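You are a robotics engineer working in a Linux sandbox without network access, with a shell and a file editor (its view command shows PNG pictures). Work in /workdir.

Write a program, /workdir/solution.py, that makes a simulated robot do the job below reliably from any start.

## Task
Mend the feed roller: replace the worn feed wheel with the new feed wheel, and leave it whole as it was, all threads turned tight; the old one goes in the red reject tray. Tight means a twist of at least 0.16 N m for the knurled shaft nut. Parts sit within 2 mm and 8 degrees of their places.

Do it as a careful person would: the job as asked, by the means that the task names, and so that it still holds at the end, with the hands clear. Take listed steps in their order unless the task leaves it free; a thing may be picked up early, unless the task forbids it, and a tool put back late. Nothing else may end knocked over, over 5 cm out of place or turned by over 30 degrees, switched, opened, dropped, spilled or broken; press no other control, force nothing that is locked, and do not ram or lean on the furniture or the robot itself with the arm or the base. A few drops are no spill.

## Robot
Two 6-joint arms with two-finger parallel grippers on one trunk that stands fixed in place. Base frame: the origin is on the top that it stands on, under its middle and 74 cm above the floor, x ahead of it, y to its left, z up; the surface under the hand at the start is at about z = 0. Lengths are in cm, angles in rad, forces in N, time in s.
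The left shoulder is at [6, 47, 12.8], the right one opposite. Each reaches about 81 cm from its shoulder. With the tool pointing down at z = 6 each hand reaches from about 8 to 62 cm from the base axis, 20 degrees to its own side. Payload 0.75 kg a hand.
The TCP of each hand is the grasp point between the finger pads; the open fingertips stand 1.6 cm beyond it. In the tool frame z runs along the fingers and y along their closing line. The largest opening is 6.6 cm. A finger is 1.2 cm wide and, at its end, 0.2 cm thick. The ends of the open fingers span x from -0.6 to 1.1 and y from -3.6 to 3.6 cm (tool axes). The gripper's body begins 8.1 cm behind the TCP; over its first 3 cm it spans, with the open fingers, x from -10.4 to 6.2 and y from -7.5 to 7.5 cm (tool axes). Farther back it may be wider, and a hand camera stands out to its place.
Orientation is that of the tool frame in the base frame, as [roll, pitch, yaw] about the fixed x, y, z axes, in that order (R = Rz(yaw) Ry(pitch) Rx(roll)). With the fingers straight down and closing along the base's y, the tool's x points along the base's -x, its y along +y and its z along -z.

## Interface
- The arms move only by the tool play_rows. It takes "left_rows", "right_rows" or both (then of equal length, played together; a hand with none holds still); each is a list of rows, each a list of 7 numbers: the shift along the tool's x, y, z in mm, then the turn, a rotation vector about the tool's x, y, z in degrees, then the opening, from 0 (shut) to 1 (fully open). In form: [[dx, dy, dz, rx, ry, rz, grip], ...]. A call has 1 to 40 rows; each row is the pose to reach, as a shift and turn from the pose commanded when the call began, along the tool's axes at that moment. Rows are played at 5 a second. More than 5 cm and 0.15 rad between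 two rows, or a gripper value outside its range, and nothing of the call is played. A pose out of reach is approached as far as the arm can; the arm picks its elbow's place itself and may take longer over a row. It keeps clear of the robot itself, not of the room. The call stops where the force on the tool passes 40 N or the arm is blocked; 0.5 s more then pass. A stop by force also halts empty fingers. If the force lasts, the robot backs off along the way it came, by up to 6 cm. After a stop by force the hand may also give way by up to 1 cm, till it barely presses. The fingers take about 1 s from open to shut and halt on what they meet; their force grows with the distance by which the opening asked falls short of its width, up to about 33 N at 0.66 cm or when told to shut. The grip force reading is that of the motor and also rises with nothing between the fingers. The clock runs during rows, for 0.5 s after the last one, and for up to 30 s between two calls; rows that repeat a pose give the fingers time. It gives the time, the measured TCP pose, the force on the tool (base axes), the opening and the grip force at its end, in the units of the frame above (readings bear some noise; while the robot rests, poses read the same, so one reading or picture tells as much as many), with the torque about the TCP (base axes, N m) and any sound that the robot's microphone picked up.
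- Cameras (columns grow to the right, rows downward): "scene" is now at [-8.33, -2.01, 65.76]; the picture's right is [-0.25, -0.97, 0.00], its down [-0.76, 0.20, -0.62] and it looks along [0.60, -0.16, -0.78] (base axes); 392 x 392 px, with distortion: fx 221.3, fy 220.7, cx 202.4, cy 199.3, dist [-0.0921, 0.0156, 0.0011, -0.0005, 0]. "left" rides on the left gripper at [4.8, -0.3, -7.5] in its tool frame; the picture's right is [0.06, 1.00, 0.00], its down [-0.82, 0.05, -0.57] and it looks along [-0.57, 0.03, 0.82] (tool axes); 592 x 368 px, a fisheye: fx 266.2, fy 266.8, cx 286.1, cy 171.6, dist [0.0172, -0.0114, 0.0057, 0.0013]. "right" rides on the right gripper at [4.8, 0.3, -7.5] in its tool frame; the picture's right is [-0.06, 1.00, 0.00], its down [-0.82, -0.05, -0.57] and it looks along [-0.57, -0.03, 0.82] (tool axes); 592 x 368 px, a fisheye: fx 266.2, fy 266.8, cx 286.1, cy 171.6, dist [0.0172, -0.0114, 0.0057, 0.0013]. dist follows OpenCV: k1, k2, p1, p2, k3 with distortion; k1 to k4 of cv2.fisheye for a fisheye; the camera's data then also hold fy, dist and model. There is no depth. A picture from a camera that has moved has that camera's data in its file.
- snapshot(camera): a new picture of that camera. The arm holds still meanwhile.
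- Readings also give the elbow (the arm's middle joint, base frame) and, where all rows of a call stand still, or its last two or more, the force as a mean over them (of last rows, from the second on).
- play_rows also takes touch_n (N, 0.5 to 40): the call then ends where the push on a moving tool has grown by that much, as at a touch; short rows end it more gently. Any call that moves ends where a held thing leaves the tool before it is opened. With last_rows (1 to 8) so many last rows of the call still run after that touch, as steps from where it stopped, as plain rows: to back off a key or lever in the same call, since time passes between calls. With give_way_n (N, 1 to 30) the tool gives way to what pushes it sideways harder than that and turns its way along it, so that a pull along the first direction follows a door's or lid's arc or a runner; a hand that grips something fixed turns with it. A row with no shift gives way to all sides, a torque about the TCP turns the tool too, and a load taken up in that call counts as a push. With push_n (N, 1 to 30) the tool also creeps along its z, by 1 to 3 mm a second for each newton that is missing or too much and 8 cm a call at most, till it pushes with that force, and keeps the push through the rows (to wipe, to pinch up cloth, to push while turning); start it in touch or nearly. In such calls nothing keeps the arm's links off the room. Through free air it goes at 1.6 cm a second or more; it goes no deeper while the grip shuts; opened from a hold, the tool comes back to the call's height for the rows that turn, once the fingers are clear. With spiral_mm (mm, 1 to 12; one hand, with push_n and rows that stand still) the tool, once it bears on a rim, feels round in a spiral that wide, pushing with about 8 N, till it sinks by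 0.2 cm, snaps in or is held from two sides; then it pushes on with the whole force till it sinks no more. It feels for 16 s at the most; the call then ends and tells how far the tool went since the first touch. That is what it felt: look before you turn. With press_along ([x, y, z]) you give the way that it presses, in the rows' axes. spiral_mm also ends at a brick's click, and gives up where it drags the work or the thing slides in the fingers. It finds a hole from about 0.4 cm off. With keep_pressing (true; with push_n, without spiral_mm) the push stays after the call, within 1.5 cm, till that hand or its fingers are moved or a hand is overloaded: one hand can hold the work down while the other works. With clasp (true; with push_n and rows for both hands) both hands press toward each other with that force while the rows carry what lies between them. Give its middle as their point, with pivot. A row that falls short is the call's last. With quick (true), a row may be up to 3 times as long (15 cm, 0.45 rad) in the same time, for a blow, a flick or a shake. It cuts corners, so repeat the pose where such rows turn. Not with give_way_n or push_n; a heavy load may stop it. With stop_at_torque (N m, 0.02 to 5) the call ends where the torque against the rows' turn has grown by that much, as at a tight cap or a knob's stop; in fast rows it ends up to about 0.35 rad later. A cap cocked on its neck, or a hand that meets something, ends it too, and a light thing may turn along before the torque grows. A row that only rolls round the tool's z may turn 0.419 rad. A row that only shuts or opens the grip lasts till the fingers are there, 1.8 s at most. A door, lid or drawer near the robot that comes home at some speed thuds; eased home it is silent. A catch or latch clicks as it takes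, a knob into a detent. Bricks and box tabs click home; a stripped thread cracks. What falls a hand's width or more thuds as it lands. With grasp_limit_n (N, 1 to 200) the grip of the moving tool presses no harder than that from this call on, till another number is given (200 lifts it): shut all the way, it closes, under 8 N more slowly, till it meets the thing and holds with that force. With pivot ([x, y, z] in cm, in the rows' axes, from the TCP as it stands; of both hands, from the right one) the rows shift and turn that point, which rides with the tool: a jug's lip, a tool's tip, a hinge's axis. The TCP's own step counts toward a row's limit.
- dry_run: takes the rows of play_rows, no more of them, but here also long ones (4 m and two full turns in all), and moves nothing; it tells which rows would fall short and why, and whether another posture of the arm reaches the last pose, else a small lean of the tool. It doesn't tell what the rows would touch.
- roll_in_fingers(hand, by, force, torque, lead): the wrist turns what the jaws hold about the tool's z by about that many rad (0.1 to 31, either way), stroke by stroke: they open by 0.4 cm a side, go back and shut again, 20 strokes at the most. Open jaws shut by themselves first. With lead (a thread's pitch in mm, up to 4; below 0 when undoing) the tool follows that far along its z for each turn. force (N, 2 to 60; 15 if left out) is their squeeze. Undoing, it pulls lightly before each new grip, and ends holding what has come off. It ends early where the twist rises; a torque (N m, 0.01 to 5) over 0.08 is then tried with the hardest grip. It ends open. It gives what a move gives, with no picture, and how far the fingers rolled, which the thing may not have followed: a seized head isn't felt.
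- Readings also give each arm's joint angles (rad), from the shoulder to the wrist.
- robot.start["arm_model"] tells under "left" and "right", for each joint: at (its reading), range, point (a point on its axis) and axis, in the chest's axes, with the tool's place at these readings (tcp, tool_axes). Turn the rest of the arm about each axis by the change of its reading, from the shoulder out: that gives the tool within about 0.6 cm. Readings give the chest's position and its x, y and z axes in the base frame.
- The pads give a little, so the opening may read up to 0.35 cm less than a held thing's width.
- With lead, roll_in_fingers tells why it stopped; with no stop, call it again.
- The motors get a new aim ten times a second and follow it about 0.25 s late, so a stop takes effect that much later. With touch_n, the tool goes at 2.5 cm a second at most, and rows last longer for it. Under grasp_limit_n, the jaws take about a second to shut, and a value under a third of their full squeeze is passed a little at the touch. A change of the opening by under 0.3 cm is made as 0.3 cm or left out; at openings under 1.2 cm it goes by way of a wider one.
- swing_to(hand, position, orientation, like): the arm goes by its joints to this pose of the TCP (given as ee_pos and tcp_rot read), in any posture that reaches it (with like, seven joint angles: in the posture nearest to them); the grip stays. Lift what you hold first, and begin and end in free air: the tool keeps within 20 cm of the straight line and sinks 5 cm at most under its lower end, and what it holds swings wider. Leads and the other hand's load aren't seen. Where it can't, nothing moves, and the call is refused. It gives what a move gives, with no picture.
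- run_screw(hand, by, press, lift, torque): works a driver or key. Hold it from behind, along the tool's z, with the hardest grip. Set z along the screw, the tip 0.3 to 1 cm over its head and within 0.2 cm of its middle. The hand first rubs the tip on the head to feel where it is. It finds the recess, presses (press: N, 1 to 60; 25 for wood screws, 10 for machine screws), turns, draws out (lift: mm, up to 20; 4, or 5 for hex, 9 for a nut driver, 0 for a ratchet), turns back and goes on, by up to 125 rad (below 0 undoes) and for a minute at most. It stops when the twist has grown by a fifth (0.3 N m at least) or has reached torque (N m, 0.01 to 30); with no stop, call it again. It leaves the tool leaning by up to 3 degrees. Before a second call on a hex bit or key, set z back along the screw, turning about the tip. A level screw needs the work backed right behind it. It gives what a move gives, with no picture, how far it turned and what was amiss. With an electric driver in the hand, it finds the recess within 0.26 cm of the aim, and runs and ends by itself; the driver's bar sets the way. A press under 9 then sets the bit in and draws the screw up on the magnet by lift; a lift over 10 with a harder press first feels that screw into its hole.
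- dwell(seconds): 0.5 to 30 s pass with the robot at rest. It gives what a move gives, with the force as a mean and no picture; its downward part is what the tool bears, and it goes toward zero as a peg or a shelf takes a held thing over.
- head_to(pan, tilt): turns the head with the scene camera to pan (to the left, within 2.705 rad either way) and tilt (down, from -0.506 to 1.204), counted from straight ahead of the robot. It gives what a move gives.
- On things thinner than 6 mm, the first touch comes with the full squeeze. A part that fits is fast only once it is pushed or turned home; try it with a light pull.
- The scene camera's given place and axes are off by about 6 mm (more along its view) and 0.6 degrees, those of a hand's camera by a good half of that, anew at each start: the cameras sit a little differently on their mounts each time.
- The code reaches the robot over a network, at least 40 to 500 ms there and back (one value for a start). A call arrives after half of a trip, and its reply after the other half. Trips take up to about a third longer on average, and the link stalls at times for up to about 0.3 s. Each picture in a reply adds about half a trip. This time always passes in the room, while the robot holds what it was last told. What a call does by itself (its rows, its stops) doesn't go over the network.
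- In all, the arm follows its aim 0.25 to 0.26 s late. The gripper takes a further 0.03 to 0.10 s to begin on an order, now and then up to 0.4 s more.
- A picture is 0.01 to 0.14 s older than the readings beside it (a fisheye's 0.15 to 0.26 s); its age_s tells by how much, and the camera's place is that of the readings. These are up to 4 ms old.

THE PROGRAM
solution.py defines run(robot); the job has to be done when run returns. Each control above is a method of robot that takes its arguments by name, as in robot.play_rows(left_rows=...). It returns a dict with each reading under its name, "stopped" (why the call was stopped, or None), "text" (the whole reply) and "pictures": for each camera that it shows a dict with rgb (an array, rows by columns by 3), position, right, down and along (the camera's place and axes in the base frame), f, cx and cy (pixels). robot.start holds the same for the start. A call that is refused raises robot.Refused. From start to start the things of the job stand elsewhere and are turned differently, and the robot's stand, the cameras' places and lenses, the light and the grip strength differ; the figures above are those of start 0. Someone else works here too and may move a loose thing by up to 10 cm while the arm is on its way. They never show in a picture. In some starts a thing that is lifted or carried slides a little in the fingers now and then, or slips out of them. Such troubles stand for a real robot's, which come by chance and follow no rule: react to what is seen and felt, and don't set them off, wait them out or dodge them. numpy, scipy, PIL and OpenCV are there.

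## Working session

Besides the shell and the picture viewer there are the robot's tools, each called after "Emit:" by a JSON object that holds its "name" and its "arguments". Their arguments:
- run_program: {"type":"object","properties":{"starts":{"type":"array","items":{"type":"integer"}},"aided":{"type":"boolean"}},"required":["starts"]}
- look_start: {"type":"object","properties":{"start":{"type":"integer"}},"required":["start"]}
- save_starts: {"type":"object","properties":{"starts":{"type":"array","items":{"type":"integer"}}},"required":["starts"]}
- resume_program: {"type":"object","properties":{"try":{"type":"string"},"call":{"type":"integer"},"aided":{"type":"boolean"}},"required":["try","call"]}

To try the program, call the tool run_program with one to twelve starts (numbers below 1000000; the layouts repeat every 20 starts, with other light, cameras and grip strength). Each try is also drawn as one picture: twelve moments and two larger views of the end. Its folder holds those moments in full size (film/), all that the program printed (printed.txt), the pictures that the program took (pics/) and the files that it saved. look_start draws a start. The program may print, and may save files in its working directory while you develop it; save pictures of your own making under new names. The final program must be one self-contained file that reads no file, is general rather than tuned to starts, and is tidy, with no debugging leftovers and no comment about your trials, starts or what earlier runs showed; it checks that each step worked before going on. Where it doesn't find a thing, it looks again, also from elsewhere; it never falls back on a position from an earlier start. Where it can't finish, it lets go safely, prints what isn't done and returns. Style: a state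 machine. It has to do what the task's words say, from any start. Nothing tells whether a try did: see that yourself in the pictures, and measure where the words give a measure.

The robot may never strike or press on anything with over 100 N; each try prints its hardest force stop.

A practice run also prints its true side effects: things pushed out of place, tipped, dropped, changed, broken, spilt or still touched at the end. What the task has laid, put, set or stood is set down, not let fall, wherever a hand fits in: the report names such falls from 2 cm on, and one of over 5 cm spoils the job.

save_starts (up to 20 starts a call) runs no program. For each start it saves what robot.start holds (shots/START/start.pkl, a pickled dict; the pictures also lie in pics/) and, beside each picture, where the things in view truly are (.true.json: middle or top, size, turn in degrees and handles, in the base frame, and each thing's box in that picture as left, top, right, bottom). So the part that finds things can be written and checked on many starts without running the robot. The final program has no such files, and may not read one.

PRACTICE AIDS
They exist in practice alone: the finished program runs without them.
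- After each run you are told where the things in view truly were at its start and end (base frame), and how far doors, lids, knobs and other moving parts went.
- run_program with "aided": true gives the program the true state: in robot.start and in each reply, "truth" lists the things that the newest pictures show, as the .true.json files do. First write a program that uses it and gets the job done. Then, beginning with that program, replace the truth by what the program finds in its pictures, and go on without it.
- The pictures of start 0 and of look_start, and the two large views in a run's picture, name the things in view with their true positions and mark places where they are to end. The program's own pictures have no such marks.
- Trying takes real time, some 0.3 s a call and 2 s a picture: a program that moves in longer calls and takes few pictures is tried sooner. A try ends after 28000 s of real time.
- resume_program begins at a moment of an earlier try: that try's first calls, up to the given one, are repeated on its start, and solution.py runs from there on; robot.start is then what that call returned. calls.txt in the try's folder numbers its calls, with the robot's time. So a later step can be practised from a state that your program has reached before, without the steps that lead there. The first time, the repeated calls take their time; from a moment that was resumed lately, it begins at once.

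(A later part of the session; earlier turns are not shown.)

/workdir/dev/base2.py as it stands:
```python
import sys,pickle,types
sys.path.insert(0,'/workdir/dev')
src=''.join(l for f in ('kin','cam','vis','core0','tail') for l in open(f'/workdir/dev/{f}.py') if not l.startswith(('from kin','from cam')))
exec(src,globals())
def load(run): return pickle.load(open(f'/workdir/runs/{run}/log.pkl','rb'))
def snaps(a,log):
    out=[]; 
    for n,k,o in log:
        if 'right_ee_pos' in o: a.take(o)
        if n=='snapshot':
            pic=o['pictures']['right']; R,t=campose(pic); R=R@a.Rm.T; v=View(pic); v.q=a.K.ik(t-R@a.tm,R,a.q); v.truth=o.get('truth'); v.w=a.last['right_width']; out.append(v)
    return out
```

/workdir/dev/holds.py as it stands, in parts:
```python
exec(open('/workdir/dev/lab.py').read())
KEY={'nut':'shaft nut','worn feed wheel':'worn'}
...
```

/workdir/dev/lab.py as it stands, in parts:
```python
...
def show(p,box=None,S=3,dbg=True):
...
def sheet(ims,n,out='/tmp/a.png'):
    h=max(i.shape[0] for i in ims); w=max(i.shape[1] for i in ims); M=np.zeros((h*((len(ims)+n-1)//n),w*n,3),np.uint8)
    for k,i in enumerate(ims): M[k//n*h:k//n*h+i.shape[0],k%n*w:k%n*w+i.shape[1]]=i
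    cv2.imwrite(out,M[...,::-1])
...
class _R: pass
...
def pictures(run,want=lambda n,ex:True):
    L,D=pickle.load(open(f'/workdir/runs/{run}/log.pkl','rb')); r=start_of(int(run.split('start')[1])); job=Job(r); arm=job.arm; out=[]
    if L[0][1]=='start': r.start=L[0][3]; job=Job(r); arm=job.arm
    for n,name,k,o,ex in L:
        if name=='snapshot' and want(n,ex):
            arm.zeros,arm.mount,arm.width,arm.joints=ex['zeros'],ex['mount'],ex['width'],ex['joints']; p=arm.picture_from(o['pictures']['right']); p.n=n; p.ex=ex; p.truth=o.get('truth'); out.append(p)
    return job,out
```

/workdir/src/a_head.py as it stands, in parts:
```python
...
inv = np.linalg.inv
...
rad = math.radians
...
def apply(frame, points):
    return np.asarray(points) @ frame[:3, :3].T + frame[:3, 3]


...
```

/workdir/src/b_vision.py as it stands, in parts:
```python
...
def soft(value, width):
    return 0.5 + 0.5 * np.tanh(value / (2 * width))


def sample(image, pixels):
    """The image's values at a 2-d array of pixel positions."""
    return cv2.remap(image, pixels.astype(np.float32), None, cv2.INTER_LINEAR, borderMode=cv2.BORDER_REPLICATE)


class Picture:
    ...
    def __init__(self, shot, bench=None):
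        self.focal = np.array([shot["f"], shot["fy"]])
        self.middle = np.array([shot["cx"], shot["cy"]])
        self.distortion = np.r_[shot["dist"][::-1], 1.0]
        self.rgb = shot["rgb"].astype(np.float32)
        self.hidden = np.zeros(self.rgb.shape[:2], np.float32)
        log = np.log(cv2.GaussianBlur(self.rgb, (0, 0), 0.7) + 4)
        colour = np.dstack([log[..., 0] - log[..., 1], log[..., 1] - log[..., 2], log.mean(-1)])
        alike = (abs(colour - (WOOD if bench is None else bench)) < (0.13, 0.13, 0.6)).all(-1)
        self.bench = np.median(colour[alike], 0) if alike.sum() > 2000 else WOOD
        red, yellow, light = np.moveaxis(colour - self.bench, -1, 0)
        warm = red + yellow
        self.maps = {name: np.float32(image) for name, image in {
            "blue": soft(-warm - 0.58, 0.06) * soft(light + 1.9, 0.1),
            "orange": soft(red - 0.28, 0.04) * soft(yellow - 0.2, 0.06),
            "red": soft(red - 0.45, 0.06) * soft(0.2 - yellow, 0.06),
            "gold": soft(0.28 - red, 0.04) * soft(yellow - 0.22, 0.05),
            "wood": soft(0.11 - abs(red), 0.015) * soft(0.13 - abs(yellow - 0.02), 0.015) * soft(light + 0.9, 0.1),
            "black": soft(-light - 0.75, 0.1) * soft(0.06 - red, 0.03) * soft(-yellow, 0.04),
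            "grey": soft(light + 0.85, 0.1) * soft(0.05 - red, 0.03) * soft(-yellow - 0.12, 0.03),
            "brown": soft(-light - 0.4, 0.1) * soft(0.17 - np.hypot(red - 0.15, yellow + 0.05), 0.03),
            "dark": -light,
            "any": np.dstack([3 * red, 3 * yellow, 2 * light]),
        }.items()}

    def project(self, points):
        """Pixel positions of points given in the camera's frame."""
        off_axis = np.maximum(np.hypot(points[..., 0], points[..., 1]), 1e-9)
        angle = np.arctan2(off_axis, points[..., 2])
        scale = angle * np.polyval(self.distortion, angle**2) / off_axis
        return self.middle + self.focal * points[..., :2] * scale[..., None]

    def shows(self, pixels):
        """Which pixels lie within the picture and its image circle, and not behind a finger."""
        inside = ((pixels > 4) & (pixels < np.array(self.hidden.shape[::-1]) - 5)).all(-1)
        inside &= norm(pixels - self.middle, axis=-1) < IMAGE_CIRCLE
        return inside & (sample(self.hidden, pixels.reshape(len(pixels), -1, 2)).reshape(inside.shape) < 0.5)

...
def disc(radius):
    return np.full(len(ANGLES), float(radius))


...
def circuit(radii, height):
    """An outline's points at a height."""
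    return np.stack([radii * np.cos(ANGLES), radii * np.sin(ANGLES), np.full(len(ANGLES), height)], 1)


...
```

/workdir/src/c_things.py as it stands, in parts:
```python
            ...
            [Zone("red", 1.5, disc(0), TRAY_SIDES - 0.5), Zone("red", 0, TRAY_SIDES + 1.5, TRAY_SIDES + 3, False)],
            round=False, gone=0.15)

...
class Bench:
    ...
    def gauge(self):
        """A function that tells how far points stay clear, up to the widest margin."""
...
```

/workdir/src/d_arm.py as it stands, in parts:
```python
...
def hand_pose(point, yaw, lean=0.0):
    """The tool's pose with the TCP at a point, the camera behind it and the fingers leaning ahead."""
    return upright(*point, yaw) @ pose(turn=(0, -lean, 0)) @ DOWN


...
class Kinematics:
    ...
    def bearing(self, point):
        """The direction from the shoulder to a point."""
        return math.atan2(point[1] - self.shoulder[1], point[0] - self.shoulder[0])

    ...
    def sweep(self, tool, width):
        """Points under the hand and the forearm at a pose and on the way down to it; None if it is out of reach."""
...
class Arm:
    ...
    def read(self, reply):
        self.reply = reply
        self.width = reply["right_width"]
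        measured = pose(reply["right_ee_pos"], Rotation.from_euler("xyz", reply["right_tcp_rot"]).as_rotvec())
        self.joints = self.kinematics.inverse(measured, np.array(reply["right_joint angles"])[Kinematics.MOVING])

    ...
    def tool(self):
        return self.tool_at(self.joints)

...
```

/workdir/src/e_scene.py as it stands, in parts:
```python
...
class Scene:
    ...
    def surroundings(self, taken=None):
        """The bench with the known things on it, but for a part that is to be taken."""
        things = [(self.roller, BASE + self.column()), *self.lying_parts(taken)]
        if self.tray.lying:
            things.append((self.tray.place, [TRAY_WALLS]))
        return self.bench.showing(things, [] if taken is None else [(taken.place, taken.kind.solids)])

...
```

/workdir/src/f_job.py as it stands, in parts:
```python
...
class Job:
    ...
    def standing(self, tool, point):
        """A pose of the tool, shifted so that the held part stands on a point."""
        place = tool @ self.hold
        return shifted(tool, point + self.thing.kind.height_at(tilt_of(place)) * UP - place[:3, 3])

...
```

```bash
cd /workdir; cut -c1-170 runs/023_start27/dev.txt | sed 's/ttilt/tt/; s/yawerr/ye/' | head -220
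```

```text
0 == FIND_ROLLER  t=0.0 real=0
14   sight 0.69 68
14 == CALIBRATE  t=22.5 real=81
17   sight 0.87 93
21   sight 0.87 106
24   sight 0.82 68
27   sight 0.88 81
30   sight 0.83 143
33   sight 0.90 95
37   sight 0.95 83
37 == SURVEY  t=89.0 real=144
37   cal [-0.001, 0.003, -0.007, 0.017, -0.016, -0.01, 0.462, 0.293, -0.189, 0.002, -0.001, 0.001, -0.03, 1.616, 0.013]
37 == SEARCH the reject tray t=89.0 real=233
37   plan [ 40.93 -10.46  23.5 ] turn 0 lean 0 cost 2.68 room 2.00
40   fits reject tray ['0.95/37/0.95/L1.00', '0.44/17/0.44/L0.75'] [10.8  13.91  1.51] yaw 0.3 tilt 0.0 err [-0.2  -0.09  0.01] ye 0.0 tt 0
40 == SEARCH the feed wheel t=122.5 real=250
40   plan [ 22.89 -13.96  11.  ] turn 0 lean 0 cost 0.88 room 2.00
44   fits feed wheel ['0.86/75/0.86/L1.00', '0.85/74/0.85/L1.00'] [-14.2    5.52   1.11] yaw -0.1 tilt 0.1 err [-0.   -0.08 -0.09] ye 17.9 tt 0
44 == UNSCREW the nut t=130.8 real=256
49   stroke True 18.42 j6 -2.47 F [-3.4, -4.0, 4.1] Mz -0.05 w 2.85  err [0.   0.   0.02] ye 0.0 tt 0
55   stroke True 18.54 j6 -2.48 F [-2.4, -4.2, 2.9] Mz -0.06 w 2.89  err [0.   0.   0.04] ye 0.0 tt 0
61   stroke True 18.66 j6 -2.48 F [-2.5, -3.2, 1.7] Mz -0.02 w 2.85  err [0.   0.   0.06] ye 0.0 tt 0
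66   stroke True 18.78 j6 -2.47 F [4.1, 3.2, -0.1] Mz -0.04 w 2.89  err [ 0.    0.   -0.02] ye 0.0 tt 0
71   stroke True 18.90 j6 -2.48 F [0.2, 0.2, 1.9] Mz -0.02 w 2.81  err [ 0.  0. -0.] ye 0.0 tt 0
79   stroke True 19.01 j6 -2.48 F [3.9, 5.7, 0.3] Mz -0.02 w 2.89  err [0.   0.   0.01] ye 0.0 tt 0
81   pull False part [ 0.   -0.01 19.01] yaw 0.2 tilt 0.3 F [4.6, 5.6, 2.4] Mz 0.05 w 2.89  err [ 0.   -0.01  0.01] ye 0.0 tt 0
87   stroke True 19.10 j6 -2.48 F [-1.1, -1.8, 4.1] Mz -0.01 w 2.81  err [ 0.  0. -0.] ye 0.0 tt 1
89   pull True part [-0.14  0.01 20.1 ] yaw 0.8 tilt 0.1 F [-4.4, -4.0, -3.9] Mz 0.02 w 2.81  err [-0.04  0.01  0.1 ] ye 0.0 tt 1
90 == PARK the nut t=228.1 real=317
90   plan [ 37.96 -30.     1.85] turn -0 lean 0 cost 0.49 room 2.00
94   hold True [-0.05 -0.01  1.25] crooked 2.9 part [ -1.79 -15.92   7.31] yaw -159.0 tilt 2.5 F [1.1, -0.4, 2.1] Mz 0.0 w 2.81  err [ 0.11 -0.02  0.01] ye 0.0 tt 
96   end_hold part [ -1.97 -15.8    0.68] yaw -158.4 tilt 2.8 F [-1.5, -1.2, 10.1] Mz 0.02 w 2.81  err [ 0.13 -0.1  -0.02] ye 0.0 tt 0
100   fits nut ['0.67/31/0.67/L1.00'] [ -1.95 -15.71   0.66] yaw -158.4 tilt 0.0 err [ 0.15 -0.01 -0.04] ye 0.0 tt 0
100 == TAKE_OFF the sprocket t=251.5 real=338
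105   shut F [-1.0, -1.6, 0.5] Mz 0.0 w 2.89 
106 == PARK the sprocket t=262.5 real=344
106   plan [ 30.13 -25.9    2.35] turn 0 lean 0 cost 0.47 room 2.00
110   absence the reject tray 0.11 err [-0.2  -0.09  0.01] ye 0.0 tt 0
110   hold True [0.17 0.01 1.46] crooked 0.0 part [ -9.83 -11.87   7.58] yaw 37.2 tilt 0.3 F [-0.4, 0.4, 0.7] Mz -0.04 w 2.89  err [ 0.07 -0.07  0.18] ye 0.2 tt 0
112   end_hold part [ -9.85 -11.74   0.93] yaw 37.1 tilt 0.1 F [-2.0, -3.6, 19.4] Mz 0.04 w 2.85  err [ 0.05 -0.14  0.13] ye 5.1 tt 0
116   absence the reject tray 0.11 err [-0.2  -0.09  0.01] ye 0.0 tt 0
116   fits sprocket ['0.90/122/0.90/L1.00'] [ -9.81 -11.68   0.89] yaw 32.0 tilt 0.0 err [ 0.09 -0.08  0.09] ye -0.0 tt 0
116 == TAKE_OFF the bearing t=282.2 real=361
120   shut F [-1.6, -3.5, 2.6] Mz 0.02 w 3.39 
121 == PARK the bearing t=293.4 real=368
121   plan [ 26.07 -17.86   1.61] turn 20 lean 0 cost 0.52 room 2.00
125   hold True [0.15 0.06 1.01] crooked 1.4 part [-14.05  -3.72   7.76] yaw 71.4 tilt 1.2 F [0.5, -0.2, 1.4] Mz -0.03 w 3.39  err [-0.05 -0.12  0.06] ye 0.0 tt 0
127   end_hold part [-13.84  -3.65   0.62] yaw 71.0 tilt 1.6 F [-2.0, -1.5, 15.0] Mz -0.02 w 3.35  err [-0.04 -0.15  0.02] ye 0.0 tt 1
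131   fits bearing ['0.80/67/0.80/L1.00'] [-13.86  -3.59   0.59] yaw 71.0 tilt 0.0 err [ 0.04 -0.09 -0.01] ye 0.0 tt 0
131 == TAKE_OFF the feed wheel t=313.5 real=385
137   shut F [2.4, 2.5, 0.2] Mz -0.03 w 4.88 
138 == PARK the feed wheel t=329.6 real=395
138   plan [ 22.22 -25.8    2.3 ] turn 0 lean 0 cost 0.65 room 2.00
141   hold True [0.28 0.01 1.1 ] crooked 0.7 part [-17.69 -11.73   8.14] yaw 49.3 tilt 1.0 F [1.0, 0.3, 2.4] Mz -0.01 w 4.88  err [ 0.11 -0.13  0.04] ye 0.3 tt 1
143   end_hold part [-17.89 -11.66   1.2 ] yaw 48.8 tilt 0.6 F [-3.3, -2.3, 19.0] Mz -0.1 w 4.88  err [ 0.11 -0.16 -0.  ] ye 0.8 tt 0
147   fits feed wheel ['0.84/68/0.84/L0.99'] [-17.9  -11.59   1.18] yaw 48.8 tilt 0.1 err [ 0.1  -0.09 -0.02] ye 0.8 tt 0
147 == TAKE_OFF the spacer t=349.5 real=415
154   shut F [0.3, -0.1, 0.2] Mz 0.0 w 2.89 
155 == PARK the spacer t=366.9 real=424
155   plan [ 18.1  -13.78   2.08] turn 0 lean 0 cost 0.66 room 2.00
159   hold True [0.22 0.   1.25] crooked 0.6 part [-21.81   0.26   7.75] yaw 66.3 tilt 0.7 F [0.3, -0.9, 2.2] Mz 0.01 w 2.89  err [-0.01 -0.14 -0.05] ye 0.0 tt 0
161   end_hold part [-21.77   0.38   0.77] yaw 66.1 tilt 0.7 F [-1.8, -0.9, 12.5] Mz -0.05 w 2.89  err [ 0.03 -0.22 -0.03] ye 0.0 tt 0
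165   fits spacer ['0.77/40/0.77/L0.96'] [-21.76   0.45   0.79] yaw 66.1 tilt 0.0 err [ 0.04 -0.15 -0.01] ye 0.0 tt 0
165 == TAKE_OFF the worn feed wheel t=387.4 real=443
172   shut F [1.6, 3.2, 4.6] Mz -0.05 w 4.88 
173 == DISCARD the worn feed wheel t=406.7 real=454
173   plan [50.26 -0.38  3.79] turn -40 lean 28 cost 1.36 room 1.49
180   absence the reject tray 0.09 err [-0.2  -0.09  0.01] ye 0.0 tt 0
180   hold True [0.17 0.   1.33] crooked 0.3 part [11.01 13.75  9.01] yaw 2.4 tilt 27.6 F [-3.1, -4.7, -0.9] Mz -0.04 w 4.88  err [ 0.01 -0.05 -0.09] ye 0.0 tt 27
182   end_hold part [10.76 14.03  2.53] yaw 2.5 tilt 28.2 F [-4.5, -4.7, 5.8] Mz 0.06 w 4.88  err [ 0.06 -0.07 -0.07] ye 0.0 tt 27
187   fits worn feed wheel ['0.30/8/0.30/L0.40'] NONE
187 == SEARCH the worn feed wheel t=431.2 real=472
187   plan [45.12 -5.97 11.  ] turn 0 lean 0 cost 1.08 room 1.50
191   fits worn feed wheel ['1.00/27/1.00/L0.37'] [11.53 14.32  1.59] yaw -0.1 tilt 0.0 err [-0.07  0.02 -0.01] ye 0.0 tt 0
191 == FETCH the feed wheel t=439.3 real=478
191   plan [25.79 -8.55  2.26] turn -3 lean 0 cost 0.01 room 2.00
195   fits feed wheel ['0.86/70/0.86/L0.99'] [-14.18   5.53   1.1 ] yaw -0.1 tilt 0.1 err [ 0.02 -0.07 -0.1 ] ye 17.9 tt 0
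197   shut F [-0.7, -0.1, 5.0] Mz -0.02 w 4.8 
198 == PUT_ON the feed wheel t=453.3 real=486
201   hold True [0.34 0.01 1.09] crooked 0.2 part [-0.15  0.06 21.48] yaw -76.8 tilt 0.0 F [4.0, 4.4, 2.1] Mz -0.04 w 4.8  err [-0.05 -0.04 -0.02] ye 1.2 tt 0
201   sight 0.96 67
203   step 18.4 True part [ 0.06  0.05 19.21] yaw -59.9 tilt 0.2 F [5.2, 5.1, 1.4] Mz -0.02 w 4.8  err [-0.04 -0.05  0.01] ye 1.1 tt 0
204   step 17.45 True part [ 0.04  0.06 18.16] yaw -60.0 tilt 0.2 F [4.3, 5.2, 1.4] Mz -0.01 w 4.8  err [-0.06 -0.04 -0.04] ye 1.0 tt 0
205   step 15.85 True part [-0.04  0.08 16.64] yaw -60.1 tilt 0.2 F [5.6, 5.3, 0.6] Mz -0.03 w 4.8  err [-0.04 -0.02 -0.06] ye 0.9 tt 0
207   step 14.75 True part [-0.01 -0.06 15.36] yaw -60.2 tilt 0.1 F [-0.3, 0.8, -3.1] Mz -0.01 w 4.8  err [-0.01 -0.06 -0.04] ye 0.8 tt 0
208   end_hold part [ 0.02 -0.03  9.9 ] yaw -60.2 tilt 0.2 F [-1.0, -3.1, 18.0] Mz 0.04 w 4.8  err [ 0.02 -0.03  0.  ] ye 0.8 tt 0
214   sight 0.69 73
214   fits feed wheel ['0.63/44/0.63/L0.95', '0.04/3/0.04/L0.00'] [ 0.   -0.    9.55] yaw 0.0 tilt 0.4 err [ 0.   -0.   -0.05] ye 0.0 tt 0
214 == FETCH the spacer t=484.4 real=509
214   plan [ 18.24 -13.64   2.04] turn -10 lean 0 cost 0.04 room 2.00
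217   fits spacer ['0.73/36/0.73/L0.97'] [-21.75   0.42   0.79] yaw 66.1 tilt 0.0 err [ 0.05 -0.18 -0.01] ye 0.0 tt 0
224   shut F [0.1, 2.1, 4.0] Mz 0.06 w 2.85 
225 == PUT_ON the spacer t=502.2 real=518
228   hold True [0.22 0.   1.32] crooked 0.5 part [-0.27 -0.02 21.63] yaw 25.1 tilt 1.0 F [3.9, 2.6, 2.3] Mz -0.03 w 2.85  err [ 0.03 -0.02  0.03] ye 0.0 tt 1
228   sight 0.90 99
230   step 18.4 True part [ 0.    0.08 18.82] yaw 24.9 tilt 0.5 F [5.7, 4.6, 2.0] Mz 0.02 w 2.85  err [ 0.   -0.02 -0.08] ye 0.0 tt 1
232   step 17.45 True part [-0.02 -0.11 17.84] yaw 25.1 tilt 0.3 F [1.6, 1.6, 0.3] Mz 0.0 w 2.85  err [-0.02 -0.01 -0.06] ye 0.0 tt 1
233   step 15.85 True part [-0.01  0.04 16.1 ] yaw 25.1 tilt 0.3 F [1.1, 2.0, 1.8] Mz -0.01 w 2.85  err [-0.01 -0.06 -0.  ] ye 0.0 tt 0
234   step 14.75 True part [-0.03  0.07 14.97] yaw 25.3 tilt 0.3 F [1.6, 3.6, 1.4] Mz 0.0 w 2.85  err [ 0.07 -0.03 -0.03] ye 0.0 tt 1
235   end_hold part [ 0.05  0.01 11.58] yaw 25.2 tilt 0.1 F [-0.5, -0.1, 9.2] Mz 0.02 w 2.85  err [ 0.05 -0.09 -0.02] ye 0.0 tt 0
241   sight 0.81 95
241   fits spacer ['0.95/37/0.95/L0.94', '0.04/2/0.04/L0.00'] [ 0.01  0.03 11.61] yaw -0.0 tilt 0.5 err [ 0.01 -0.07  0.01] ye 0.0 tt 0
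241 == FETCH the feed wheel t=532.9 real=544
241   plan [ 22.16 -25.7    2.33] turn -8 lean 0 cost 0.03 room 2.00
246   fits feed wheel ['0.85/70/0.85/L0.99'] [-17.91 -11.57   1.14] yaw 48.7 tilt 0.0 err [ 0.09 -0.07 -0.06] ye 0.7 tt 0
249   shut F [1.8, 2.7, -0.1] Mz -0.02 w 4.88 
250 == PUT_ON the feed wheel t=550.2 real=554
253   absence the worn feed wheel 0.31 err [-0.04 -0.04 -0.01] ye 0.0 tt 0
253   hold True [0.3  0.   1.02] crooked 0.2 part [-0.23  0.03 22.09] yaw -0.4 tilt 1.4 F [3.4, 3.1, 1.4] Mz 0.03 w 4.88  err [-0.03 -0.07 -0.01] ye -0.4 tt 1
253   sight 1.00 62
256   step 18.4 True part [ 0.2  -0.03 18.92] yaw -0.4 tilt 0.2 F [0.3, 1.4, -0.9] Mz 0.02 w 4.88  err [-0.   -0.03  0.02] ye -0.4 tt 0
257   step 17.45 True part [ 0.05  0.09 17.77] yaw 0.1 tilt 0.2 F [-1.3, -1.3, -0.9] Mz 0.0 w 4.88  err [-0.05 -0.11 -0.03] ye 0.1 tt 0
259   step 15.85 True part [-0.03 -0.07 16.4 ] yaw -0.2 tilt 0.1 F [-2.6, -3.3, -2.4] Mz -0.05 w 4.88  err [-0.03 -0.07  0.  ] ye -0.2 tt 0
261   step 14.75 True part [ 0.01 -0.01 15.41] yaw -0.2 tilt 0.2 F [-1.1, -1.1, -0.8] Mz -0.01 w 4.88  err [ 0.01 -0.01  0.01] ye -0.2 tt 0
262   end_hold part [ 0.02 -0.04 13.59] yaw -0.0 tilt 0.3 F [-0.6, -1.8, 11.9] Mz 0.03 w 4.88  err [ 0.02 -0.04 -0.01] ye -0.0 tt 1
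267   sight 0.68 70
267   fits feed wheel ['0.81/61/0.81/L0.97', '0.05/4/0.05/L0.00'] [-0.01 -0.   13.59] yaw -0.0 tilt 0.4 err [-0.01 -0.   -0.01] ye -0.0 tt 0
267 == FETCH the bearing t=584.3 real=584
267   plan [ 26.1  -17.64   1.84] turn 19 lean 0 cost 0.09 room 2.00
271   fits bearing ['0.92/77/0.92/L1.00'] [-13.88  -3.55   0.6 ] yaw 70.8 tilt 0.0 err [ 0.02 -0.05  0.  ] ye 0.0 tt 0
277   shut F [1.5, 2.0, 2.8] Mz 0.0 w 3.39 
278 == PUT_ON the bearing t=604.2 real=595
282   hold True [0.3  0.01 1.4 ] crooked 0.6 part [ 0.01 -0.12 20.73] yaw 14.8 tilt 1.3 F [3.9, 2.8, 1.9] Mz 0.01 w 3.39  err [ 0.01 -0.02 -0.07] ye 0.0 tt 1
282   sight 0.91 79
284   step 18.4 True part [ 0.03  0.01 18.39] yaw 15.0 tilt 0.2 F [6.0, 5.1, 1.3] Mz -0.02 w 3.39  err [ 0.03 -0.09 -0.11] ye 0.0 tt 1
285   step 17.45 True part [ 0.04 -0.04 17.43] yaw 14.5 tilt 0.1 F [5.9, 4.9, 1.8] Mz 0.03 w 3.39  err [ 0.04 -0.04 -0.07] ye 0.0 tt 1
287   step 15.85 True part [ 0.02 -0.02 15.68] yaw 14.7 tilt 0.1 F [2.3, 1.5, 0.9] Mz -0.02 w 3.39  err [ 0.02 -0.02 -0.12] ye 0.0 tt 1
288   end_hold part [ 0.02 -0.03 15.3 ] yaw 14.7 tilt 0.2 F [1.2, 0.1, 15.7] Mz -0.01 w 3.39  err [ 0.02 -0.03 -0.1 ] ye 0.0 tt 0
294   sight 0.76 104
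294   fits bearing ['0.91/58/0.91/L0.91', '0.09/6/0.09/L0.27'] [-0.05  0.02 15.42] yaw 0.0 tilt 0.3 err [-0.05  0.02  0.02] ye 0.0 tt 0
294 == FETCH the sprocket t=632.4 real=621
294   plan [ 30.3  -25.98   2.44] turn -56 lean 0 cost 0.25 room 2.00
298   fits sprocket ['0.94/130/0.94/L1.00'] [ -9.87 -11.65   0.95] yaw 31.9 tilt 0.1 err [ 0.03 -0.05  0.15] ye -0.1 tt 0
303   shut F [0.2, 0.8, 0.6] Mz 0.04 w 2.85 
304 == PUT_ON the sprocket t=651.3 real=632
307   hold True [0.11 0.01 1.51] crooked 0.4 part [ 0.11 -0.08 21.25] yaw -0.5 tilt 1.3 F [2.6, 2.9, 0.7] Mz 0.0 w 2.85  err [ 0.01 -0.08  0.15] ye 0.5 tt 1
307   sight 0.90 35
309   step 18.4 True part [ 0.04  0.06 18.73] yaw 0.1 tilt 0.0 F [4.6, 4.5, 1.6] Mz 0.01 w 2.85  err [ 0.04 -0.04  0.13] ye 0.1 tt 1
311   step 17.45 True part [ 0.04 -0.05 17.54] yaw -0.2 tilt 0.2 F [4.9, 3.5, 1.2] Mz -0.02 w 2.85  err [ 0.04 -0.05  0.04] ye -0.2 tt 1
312   end_hold part [ 0.06 -0.05 16.86] yaw -0.1 tilt 0.3 F [-0.7, -2.1, 14.8] Mz 0.05 w 2.85  err [ 0.06 -0.05  0.06] ye -0.1 tt 1
318   sight 0.81 87
318   fits sprocket ['0.70/58/0.70/L1.00', '0.07/5/0.07/L0.18'] [ 0.02 -0.03 16.85] yaw -0.5 tilt 0.1 err [ 0.02 -0.03  0.05] ye -0.5 tt 0
318 == FETCH the nut t=678.1 real=657
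318   plan [ 38.14 -29.84   1.96] turn 2 lean 0 cost 0.01 room 2.00
322   fits nut ['0.71/29/0.71/L1.00'] [ -1.99 -15.75   0.64] yaw -158.7 tilt 0.0 err [ 0.11 -0.05 -0.06] ye 0.0 tt 0
324   shut F [0.6, 1.2, 11.1] Mz 0.01 w 2.85 
325 == SCREW_ON the nut t=694.1 real=666
329   hold True [ 0.17 -0.    0.99] crooked 0.5 part [ 0.05  0.16 20.74] yaw -1.2 tilt 0.3 F [4.8, 3.7, 1.8] Mz -0.02 w 2.85  err [-0.05 -0.04 -0.06] ye 0.0 tt 0
329   sight 0.86 37
335   pull False part [ 0.01 -0.02 18.88] yaw 72.5 tilt 0.1 F [5.2, 4.2, 1.9] Mz 0.04 w 2.85  err [ 0.01 -0.02 -0.02] ye 0.0 tt 0
335   end_hold part [ 0.01 -0.02 18.88] yaw 72.5 tilt 0.1 F [5.2, 4.2, 1.9] Mz 0.04 w 2.85  err [ 0.01 -0.02 -0.02] ye 0.0 tt 0
335 == RUN_DOWN the nut t=721.5 real=690
342   stroke True 18.86 j6 2.50 F [5.0, 4.5, -6.6] Mz 0.09 w 2.89  err [ 0.   -0.    0.06] ye 0.0 tt 0
347   stroke True 18.74 j6 2.50 F [-6.1, -6.7, 0.0] Mz 0.05 w 2.85  err [ 0.   -0.    0.04] ye 0.0 tt 0
353   stroke True 18.62 j6 2.50 F [4.6, 5.3, 0.7] Mz 0.05 w 2.89  err [ 0.   -0.    0.02] ye 0.0 tt 0
362   stroke True 18.50 j6 2.51 F [4.9, 4.3, -1.1] Mz 0.04 w 2.81  err [ 0. -0.  0.] ye 0.0 tt 0
370   stroke True 18.39 j6 2.50 F [2.3, 3.5, -6.1] Mz 0.05 w 2.89  err [ 0.   -0.    0.09] ye 0.0 tt 0
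378   STOP stopped in row 18 (right hand): the torque grew by the amount asked; the commanded pose is now the measured on
378   stroke False 18.33 j6 -0.38 F [0.7, 1.3, 1.8] Mz -0.2 w 2.81 STOP err [ 0.   -0.    0.03] ye 0.0 tt 0
378 == TIGHTEN the nut t=811.0 real=745
380   twist 0.220 j6 -0.36 w 2.81
382   twist 0.230 j6 -0.32 w 2.81
384   twist 0.265 j6 -0.26 w 2.81
386   twist 0.305 j6 -0.22 w 2.81
392   sight 0.91 84
392   fits nut ['0.98/49/0.98/L1.00', '0.08/4/0.08/L0.34'] [ 0.03 -0.02 18.25] yaw 0.0 tilt 0.3 err [ 0.03 -0.02 -0.05] ye 0.0 tt 0
392 == INSPECT  t=826.1 real=758
392   plan [43.77 -7.81 15.  ] turn 0 lean 0 cost 1.70 room 2.00
396   absence the worn feed wheel 0.36 err [-0.02 -0.08 -0.01] ye 0.0 tt 0
396   fits worn feed wheel ['1.00/28/1.00/L0.40'] [11.5  14.24  1.59] yaw -0.3 tilt 0.0 err [-0.1  -0.06 -0.01] ye 0.0 tt 0
396 == WITHDRAW  t=834.3 real=763
```

```bash
cd /workdir; cat > /tmp/n1.py <<'EOF'
import pickle,sys,numpy as np
for run in sys.argv[1:]:
    L,_=pickle.load(open(f'/workdir/runs/{run}/log.pkl','rb')); out=[]; last=None
    for n,name,k,o,ex in L:
        if ex.get('state') in('UNSCREW','SCREW_ON','RUN_DOWN','TIGHTEN'):
            t=[t for t in o.get('truth',[]) if 'shaft nut' in t['name'] and 'centre' in t]
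            if t:
                v=(t[0]['yaw'],t[0]['centre'][2])
                if last is None or abs(v[0]-last[0])>3 or abs(v[1]-last[1])>0.25: out.append(f"{ex['state'][0]}{v[0]:.0f}@{v[1]}"); last=v
    print(run,*out)
EOF
python3 /tmp/n1.py 023_start25 023_start27 023_start29 023_start31 023_start32 023_start34; grep -h "absence" runs/023_*/dev.txt | cut -c1-60 | sort -k4 | awk '{print $4,$5,$6,$7}' | tr '\n' ';'; echo; grep -h -A1 "== DISCARD" runs/023_*/dev.txt | grep plan;  grep -h "fits worn" runs/023_*/dev.txt | cut -c1-90
```

```text
023_start25 U-90@18.3 U-163@18.4 U122@18.5 U48@18.6 U-27@18.8 U-101@18.9 U-177@19.0 U109@19.1 U109@20.0 S109@20.8 S109@19.7 S110@19.1 S-175@18.9 R-100@18.8 R-25@18.7 R51@18.6 R126@18.5 R-159@18.3 R76@18.3 T70@18.3
023_start27 U-90@18.3 U-163@18.4 U123@18.5 U48@18.6 U-26@18.8 U-100@18.9 U-174@19.0 U111@19.1 U112@20.0 S110@20.9 S110@19.6 S113@19.1 S-173@18.9 R-96@18.8 R-21@18.7 R54@18.6 R128@18.5 R-158@18.3 R81@18.3 T77@18.3 T72@18.3
023_start29 U-90@18.3 U-164@18.4 U121@18.5 U48@18.6 U-27@18.8 U-101@18.9 U-175@19.0 U110@19.1 U111@19.5 U110@20.0 S113@20.6 S113@19.7 S109@19.1 S-176@18.9 R-100@18.8 R-24@18.7 R51@18.6 R126@18.5 R-159@18.3 R75@18.3 T71@18.3 T66@18.3
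023_start31 U-90@18.3 U-164@18.4 U122@18.5 U49@18.6 U-26@18.8 U-100@18.9 U-176@19.0 U110@19.2 U111@19.6 U111@20.0 S112@20.8 S113@19.7 S112@19.1 S-173@18.9 R-98@18.8 R-24@18.7 R51@18.6 R127@18.5 R-158@18.3 R79@18.3 T75@18.3 T70@18.3
023_start32 U-90@18.3 U-163@18.4 U123@18.5 U49@18.6 U-26@18.8 U-100@18.9 U-174@19.0 U112@19.1 U112@19.5 U112@19.9 U112@20.2 S111@20.5 S112@19.7 S112@19.1 S-175@18.9 R-99@18.8 R-25@18.7 R51@18.6 R126@18.5 R-160@18.3 R80@18.3 T76@18.3 T71@18.3
023_start34 U-90@18.3 U-163@18.4 U123@18.5 U49@18.6 U-25@18.8 U-98@18.9 U-173@19.0 U112@19.1 U113@19.4 U113@20.0 S113@20.4 S114@19.5 S114@19.1 S-173@18.9 R-97@18.8 R-23@18.7 R52@18.6 R128@18.5 R-158@18.3 R80@18.3 T74@18.3
bearing 0.35 err [-0.05;nut 0.31 err [;reject tray 0.08 err;reject tray 0.09 err;reject tray 0.11 err;reject tray 0.11 err;worn feed wheel 0.31;worn feed wheel 0.32;worn feed wheel 0.32;worn feed wheel 0.33;worn feed wheel 0.35;worn feed wheel 0.36;worn feed wheel 0.36;worn feed wheel 0.37;
168   plan [50.3  -1.04  3.79] turn -40 lean 28 cost 1.36 room 1.49
173   plan [50.26 -0.38  3.79] turn -40 lean 28 cost 1.36 room 1.49
165   plan [45.27 -6.51  2.96] turn 140 lean 0 cost 0.50 room 1.48
173   plan [49.64 -0.37  3.85] turn -40 lean 28 cost 1.35 room 1.49
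158   plan [50.42 -0.12  3.8 ] turn -40 lean 28 cost 1.35 room 1.49
169   plan [49.21 -0.54  3.84] turn -20 lean 21 cost 0.98 room 1.49
177   fits worn feed wheel ['0.31/8/0.31/L0.45'] NONE
183   fits worn feed wheel ['1.00/28/1.00/L0.45'] [11.65 14.34  1.61] yaw 0.5 tilt 0.0 err
382   fits worn feed wheel ['1.00/28/1.00/L0.44'] [11.64 14.25  1.6 ] yaw 0.4 tilt 0.0 err
187   fits worn feed wheel ['0.30/8/0.30/L0.40'] NONE
191   fits worn feed wheel ['1.00/27/1.00/L0.37'] [11.53 14.32  1.59] yaw -0.1 tilt 0.0 er
396   fits worn feed wheel ['1.00/28/1.00/L0.40'] [11.5  14.24  1.59] yaw -0.3 tilt 0.0 er
175   fits worn feed wheel ['1.00/39/1.00/L0.43'] [11.01 13.91  1.63] yaw -177.8 tilt 0.0 
392   fits worn feed wheel ['1.00/28/1.00/L0.40'] [10.99 13.82  1.6 ] yaw 0.7 tilt 0.0 err
183   fits worn feed wheel ['0.15/4/0.15/L0.56'] NONE
191   fits worn feed wheel ['1.00/28/1.00/L0.47'] [11.72 14.02  1.62] yaw -0.2 tilt 0.0 er
375   fits worn feed wheel ['1.00/28/1.00/L0.46'] [11.73 13.98  1.61] yaw -0.3 tilt 0.0 er
167   fits worn feed wheel ['0.15/4/0.15/L0.55'] NONE
173   fits worn feed wheel ['1.00/28/1.00/L0.45'] [11.67 14.02  1.61] yaw -0.4 tilt 0.0 er
348   fits worn feed wheel ['1.00/28/1.00/L0.45'] [11.74 14.02  1.62] yaw -0.5 tilt 0.0 er
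181   fits worn feed wheel ['1.00/27/1.00/L0.39'] [11.24 13.87  1.57] yaw 22.1 tilt 0.0 er
370   fits worn feed wheel ['1.00/29/1.00/L0.40'] [11.19 13.87  1.61] yaw -0.1 tilt 0.0 er
```

```bash
cd /workdir; python3 /tmp/n1.py 021_start21 021_start22 021_start23 021_start24 021_start26 021_start28 021_start30 021_start33 | sed 's/U-90@18.3.*U\([-0-9]*@20\)/U\1/'
cat > /tmp/t2.py <<'EOF'
exec(open('/workdir/dev/lab.py').read())
job,P=pictures('023_start27',lambda n,ex:n in(110,180,191,396))
ims=[]
for p in P:
    im=show(p,S=1).copy(); w=np.uint8(255*p.maps['wood'])[...,None].repeat(3,2)
    ims+= [im,w]
sheet(ims,2)
EOF
python3 /tmp/t2.py
```

```text
021_start21 U111@20.0 U111@21.3 S112@20.6 S112@19.5 S113@19.1 S56@19.0 S-1@19.0 S-59@19.0 S-116@19.0 S-173@18.9 S-99@18.8 S-24@18.7 S52@18.6 S127@18.5 S-159@18.3 S77@18.3 S73@18.3 S66@18.3
021_start22 U110@20.0 U110@21.3 S43@0.7 S171@20.3 S171@19.5 S173@19.1 S116@19.0 S59@19.0 S1@19.0 S-57@19.0 S-114@18.9 S-39@18.8 S36@18.7 S111@18.6 S-174@18.5 S-100@18.3 S139@18.3 S135@18.3 S129@18.3
021_start23 U99@20.1 U99@21.5 S98@20.6 S99@19.6 S99@19.1 S42@19.0 S-15@19.0 S-73@19.0 S-130@19.0 S173@18.9 S-112@18.8 S-37@18.7 S38@18.6 S112@18.5 S-173@18.3 S67@18.3 S62@18.3 S58@18.3
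021_start24 U113@20.0 U113@21.4 S134@20.6 S134@19.6 S136@19.1 S81@19.0 S23@19.0 S-33@19.0 S-90@19.0 S-147@18.9 S-73@18.8 S5@18.7 S80@18.6 S155@18.5 S-130@18.3 S99@18.3 S95@18.3
021_start26 U110@20.1 U110@21.5 S110@20.8 S110@19.4 S111@19.1 S54@19.0 S-3@19.0 S-60@19.0 S-117@19.0 S-175@18.9 S-100@18.8 S-25@18.7 S49@18.6 S125@18.5 S-160@18.3 S81@18.3 S76@18.3 S69@18.3
021_start28 U-90@18.3 U-162@18.4 U123@18.5 U49@18.6 U-26@18.8 U-100@18.9 U-177@19.0 U109@19.1 U110@19.4 U110@19.8 U110@21.3 S111@21.0 S111@19.7 S111@19.1 S54@19.0 S-3@19.0 S-60@19.0 S-117@19.0 S-175@18.9 S-100@18.8 S-24@18.7 S54@18.6 S127@18.5 S-158@18.3 S76@18.3 S72@18.3 S66@18.3 S62@18.3
021_start30 U113@20.0 U113@21.4 S112@20.6 S113@19.5 S113@19.1 S56@19.0 S-2@19.0 S-59@19.0 S-116@19.0 S-174@18.9 S-97@18.8 S-24@18.7 S51@18.6 S125@18.5 S-161@18.3 S78@18.3 S74@18.3
021_start33 U112@20.0 U112@21.3 S113@20.5 S113@19.5 S112@19.1 S55@19.0 S-2@19.0 S-59@19.0 S-116@19.0 S-174@18.9 S-100@18.8 S-25@18.7 S49@18.6 S126@18.5 S-159@18.3 S78@18.3 S73@18.3 S67@18.3
```

View /tmp/a.png

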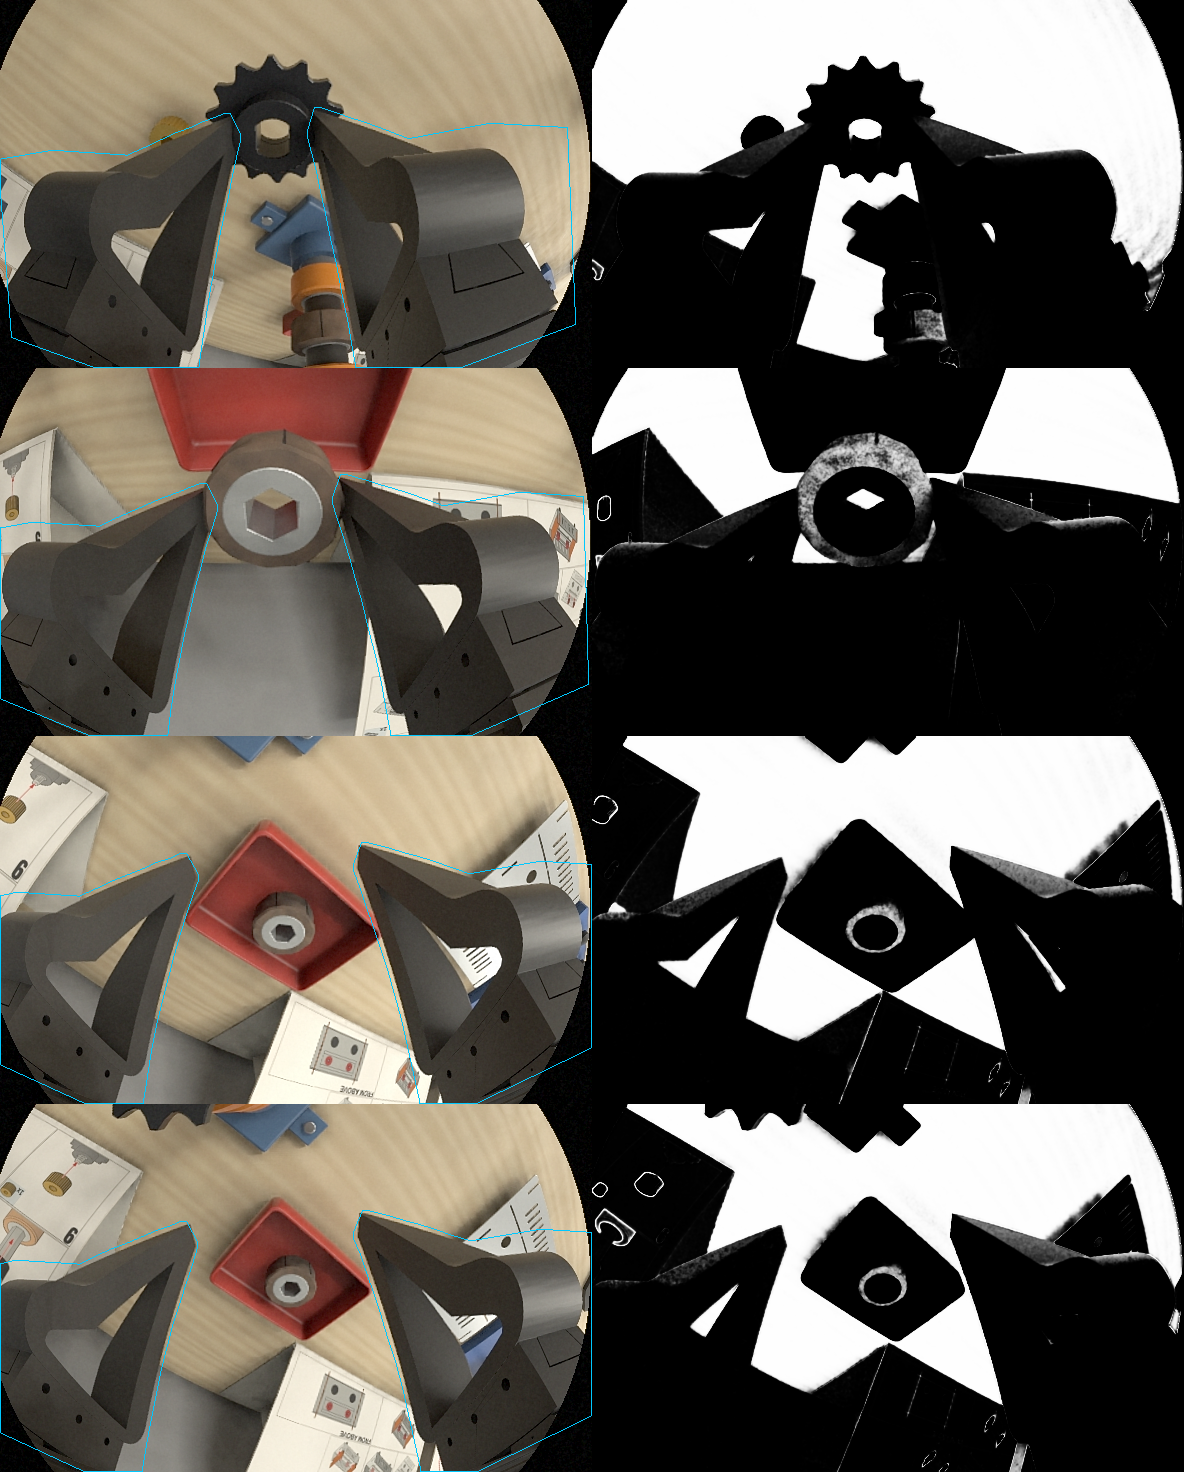

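```bash
cd /workdir; cat > /tmp/t3.py <<'EOF'
exec(open('/workdir/dev/lab.py').read())
import glob,os
def col(p):
    log=np.log(cv2.GaussianBlur(p.rgb,(0,0),0.7)+4); return np.dstack([log[...,0]-log[...,1],log[...,1]-log[...,2],log.mean(-1)])-p.bench
for run in sorted(glob.glob('runs/023_*'))+sorted(glob.glob('runs/021_*'))[:8]:
    run=os.path.basename(run)
    job,P=pictures(run,lambda n,ex:ex['part']=='worn feed wheel' and ex['hold'] is not None and ex['state']=='DISCARD' or ex['state']=='INSPECT' or ex['state']=='PARK')
    B=[];W=[]
    for p in P:
        c=np.float32(col(p))
        if p.ex['state']!='PARK':
            place=p.tool@p.ex['hold'] if p.ex['hold'] is not None else p.ex['things'][1][2]
            px=p.project(apply(inv(p.camera)@place,circuit(disc(2.05),1.15)[::10])); px=px[p.shows(px)]; B.append(sample(c,px[None])[0])
        m=(p.maps['wood']>0.5)&(p.hidden<0.5)&(c[...,2]<-0.3)
        if p.ex['state']=='PARK': W.append(c[cv2.erode(np.uint8(m),np.ones((3,3)))>0])
    if not B: continue
    B=np.vstack(B);W=np.vstack(W)
    f=lambda A:' '.join(str(np.percentile(A[:,i],[5,50,95]).round(2)) for i in range(3)) if len(A) else ''
    print(run,'tread',f(B),'| shadow',len(W),f(W))
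EOF
python3 /tmp/t3.py
```

```text
023_start25 tread [0.03 0.07 0.1 ] [-0.13 -0.08 -0.05] [-1.33 -0.8  -0.66] | shadow 29185 [-0.03  0.01  0.05] [-0.05  0.    0.04] [-0.79 -0.45 -0.33]
023_start27 tread [0.04 0.06 0.09] [-0.12 -0.09 -0.06] [-1.18 -0.76 -0.65] | shadow 27266 [-0.01  0.02  0.04] [-0.03  0.01  0.04] [-0.72 -0.44 -0.33]
023_start29 tread [0.04 0.07 0.09] [-0.11 -0.09 -0.05] [-1.35 -0.73 -0.57] | shadow 59191 [-0.03  0.02  0.06] [-0.08  0.    0.03] [-0.8  -0.46 -0.33]
023_start31 tread [0.04 0.06 0.08] [-0.11 -0.09 -0.07] [-1.26 -0.83 -0.7 ] | shadow 43638 [-0.02  0.01  0.07] [-0.06  0.01  0.04] [-0.82 -0.46 -0.33]
023_start32 tread [0.04 0.06 0.08] [-0.12 -0.09 -0.07] [-1.24 -0.78 -0.66] | shadow 45793 [-0.01  0.02  0.05] [-0.03  0.01  0.04] [-0.75 -0.44 -0.33]
023_start34 tread [0.04 0.07 0.09] [-0.11 -0.09 -0.07] [-1.21 -0.81 -0.66] | shadow 67269 [-0.01  0.01  0.04] [-0.03  0.01  0.03] [-0.75 -0.42 -0.32]
021_start21 tread [0.05 0.06 0.08] [-0.11 -0.08 -0.06] [-1.52 -0.96 -0.83] | shadow 24723 [-0.01  0.02  0.06] [-0.03  0.02  0.06] [-0.75 -0.46 -0.33]
021_start22 tread [0.04 0.05 0.08] [-0.12 -0.09 -0.07] [-1.27 -0.91 -0.77] | shadow 42820 [-0.02  0.01  0.06] [-0.03  0.01  0.05] [-0.77 -0.47 -0.33]
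021_start23 tread [0.04 0.06 0.08] [-0.12 -0.09 -0.06] [-1.36 -1.03 -0.84] | shadow 34421 [-0.01  0.02  0.08] [-0.03  0.01  0.04] [-0.71 -0.45 -0.33]
021_start24 tread [0.04 0.06 0.08] [-0.11 -0.09 -0.08] [-1.37 -0.96 -0.86] | shadow 46283 [-0.01  0.02  0.06] [-0.03  0.01  0.03] [-0.72 -0.44 -0.33]
021_start25 tread [0.02 0.07 0.12] [-0.13 -0.09 -0.04] [-1.4  -1.17 -1.04] | shadow 33813 [-0.02  0.01  0.04] [-0.04  0.01  0.04] [-0.74 -0.45 -0.33]
021_start26 tread [0.04 0.06 0.09] [-0.11 -0.08 -0.05] [-1.3  -1.15 -0.92] | shadow 38073 [-0.01  0.02  0.07] [-0.04  0.01  0.04] [-0.74 -0.45 -0.34]
021_start27 tread [0.03 0.06 0.1 ] [-0.11 -0.09 -0.05] [-1.46 -1.2  -0.81] | shadow 42479 [-0.01  0.02  0.05] [-0.03  0.02  0.05] [-0.74 -0.46 -0.33]
021_start28 tread [0.03 0.05 0.07] [-0.13 -0.11 -0.09] [-1.18 -0.88 -0.74] | shadow 40591 [-0.01  0.02  0.08] [-0.03  0.01  0.03] [-0.72 -0.45 -0.33]
```

```bash
cd /workdir
python3 - <<'EOF'
def sub(path, old, new):
    s = open(path).read(); assert s.count(old) == 1, (path, old, s.count(old)); open(path, 'w').write(s.replace(old, new))
sub('src/b_vision.py', '''        warm = red + yellow
        self.maps = {name: np.float32(image) for name, image in {
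            "blue": soft(-warm - 0.58, 0.06) * soft(light + 1.9, 0.1),
''', '''        brown = soft(-light - 0.42, 0.06) * soft(red - yellow - 0.085, 0.015) * soft(0.13 - abs(red - 0.12), 0.02)
        wood = soft(0.11 - abs(red), 0.015) * soft(0.13 - abs(yellow - 0.02), 0.015) * soft(light + 0.9, 0.1)
        self.maps = {name: np.float32(image) for name, image in {
            "blue": soft(-red - yellow - 0.58, 0.06) * soft(light + 1.9, 0.1),
''')
sub('src/b_vision.py', '''            "wood": soft(0.11 - abs(red), 0.015) * soft(0.13 - abs(yellow - 0.02), 0.015) * soft(light + 0.9, 0.1),
''', '')
sub('src/b_vision.py', '''            "brown": soft(-light - 0.4, 0.1) * soft(0.17 - np.hypot(red - 0.15, yellow + 0.05), 0.03),
''', '''            "brown": brown,
            "wood": wood * (1 - brown),
''')
sub('src/c_things.py', "gone=0.15", "gone=0.25")
EOF
cat >> dev/lab.py <<'EOF'
def checkpoint(run,n):
    import types
    m=types.ModuleType('sol'); m.__dict__.update(globals()); sys.modules['sol']=m
    class U(pickle.Unpickler):
        def persistent_load(s,i): return _R() if i=='robot' else eval(i)
    return U(open(f'/workdir/runs/{run}/ck_{n}.pkl','rb')).load()[0]
EOF
cat > /tmp/t4.py <<'EOF'
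exec(open('/workdir/dev/lab.py').read())
job=checkpoint('023_start27',173); sc=job.scene; k=job.kinematics
g=sc.surroundings().gauge()
for off in [(0,0),(0,-1.5),(-1,0),(-1,-1.5)]:
    point=np.r_[apply(sc.tray.place,(*off,0))[:2],0.4]; print('offset',off,point)
    for lean in (0,7,14,21,28):
        row=[]
        for turn in range(-80,81,20):
            tool=job.standing(hand_pose(point,k.bearing(point)+rad(turn),rad(lean)),point); pts=k.sweep(tool,4.9+0.85)
            row.append('  -  ' if pts is None else f'{g(pts):5.2f}')
        print(f'{lean:3d}',*row)
cv2.imwrite('/tmp/a.png',cv2.resize(np.uint8(255-9*sc.surroundings().heights)[::-1,::-1],None,fx=4,fy=4,interpolation=cv2.INTER_NEAREST))
EOF
python3 /tmp/t4.py
```

```text
offset (0, 0) [50.681 -0.302  0.4  ]
  0   -     -     -     -     -     -     -     -     -  
  7   -     -     -     -     -     -     -     -     -  
 14   -     -     -     -     -     -     -     -     -  
 21   -     -     -    0.99  0.45 -0.11   -     -     -  
 28   -     -    1.49  0.99 -0.05 -0.10 -0.12   -     -  
offset (0, -1.5) [50.691 -1.802  0.4  ]
  0   -     -     -     -     -     -     -     -     -  
  7   -     -     -     -     -     -     -     -     -  
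 14   -     -     -     -    0.42   -     -     -     -  
 21   -     -   -0.09 -0.07  0.42 -0.11 -0.14   -     -  
 28   -     -   -0.07 -0.07  0.42 -0.10 -0.12   -     -  
offset (-1, 0) [49.681 -0.309  0.4  ]
  0   -     -     -     -     -     -     -     -     -  
  7   -     -     -     -     -     -     -     -     -  
 14   -     -     -     -     -     -     -     -     -  
 21   -     -    1.48 -0.05  -inf  -inf  -inf   -     -  
 28   -     -    0.99 -0.05  -inf  -inf  -inf   -     -  
offset (-1, -1.5) [49.691 -1.809  0.4  ]
  0   -     -     -     -     -     -     -     -     -  
  7   -     -     -     -     -     -     -     -     -  
 14   -     -     -   -0.11  -inf  -inf   -     -     -  
 21   -     -   -0.09 -0.10  -inf  -inf  -inf   -     -  
 28   -    0.44 -0.08 -0.10  -inf  -inf  -inf  -inf   -  
```

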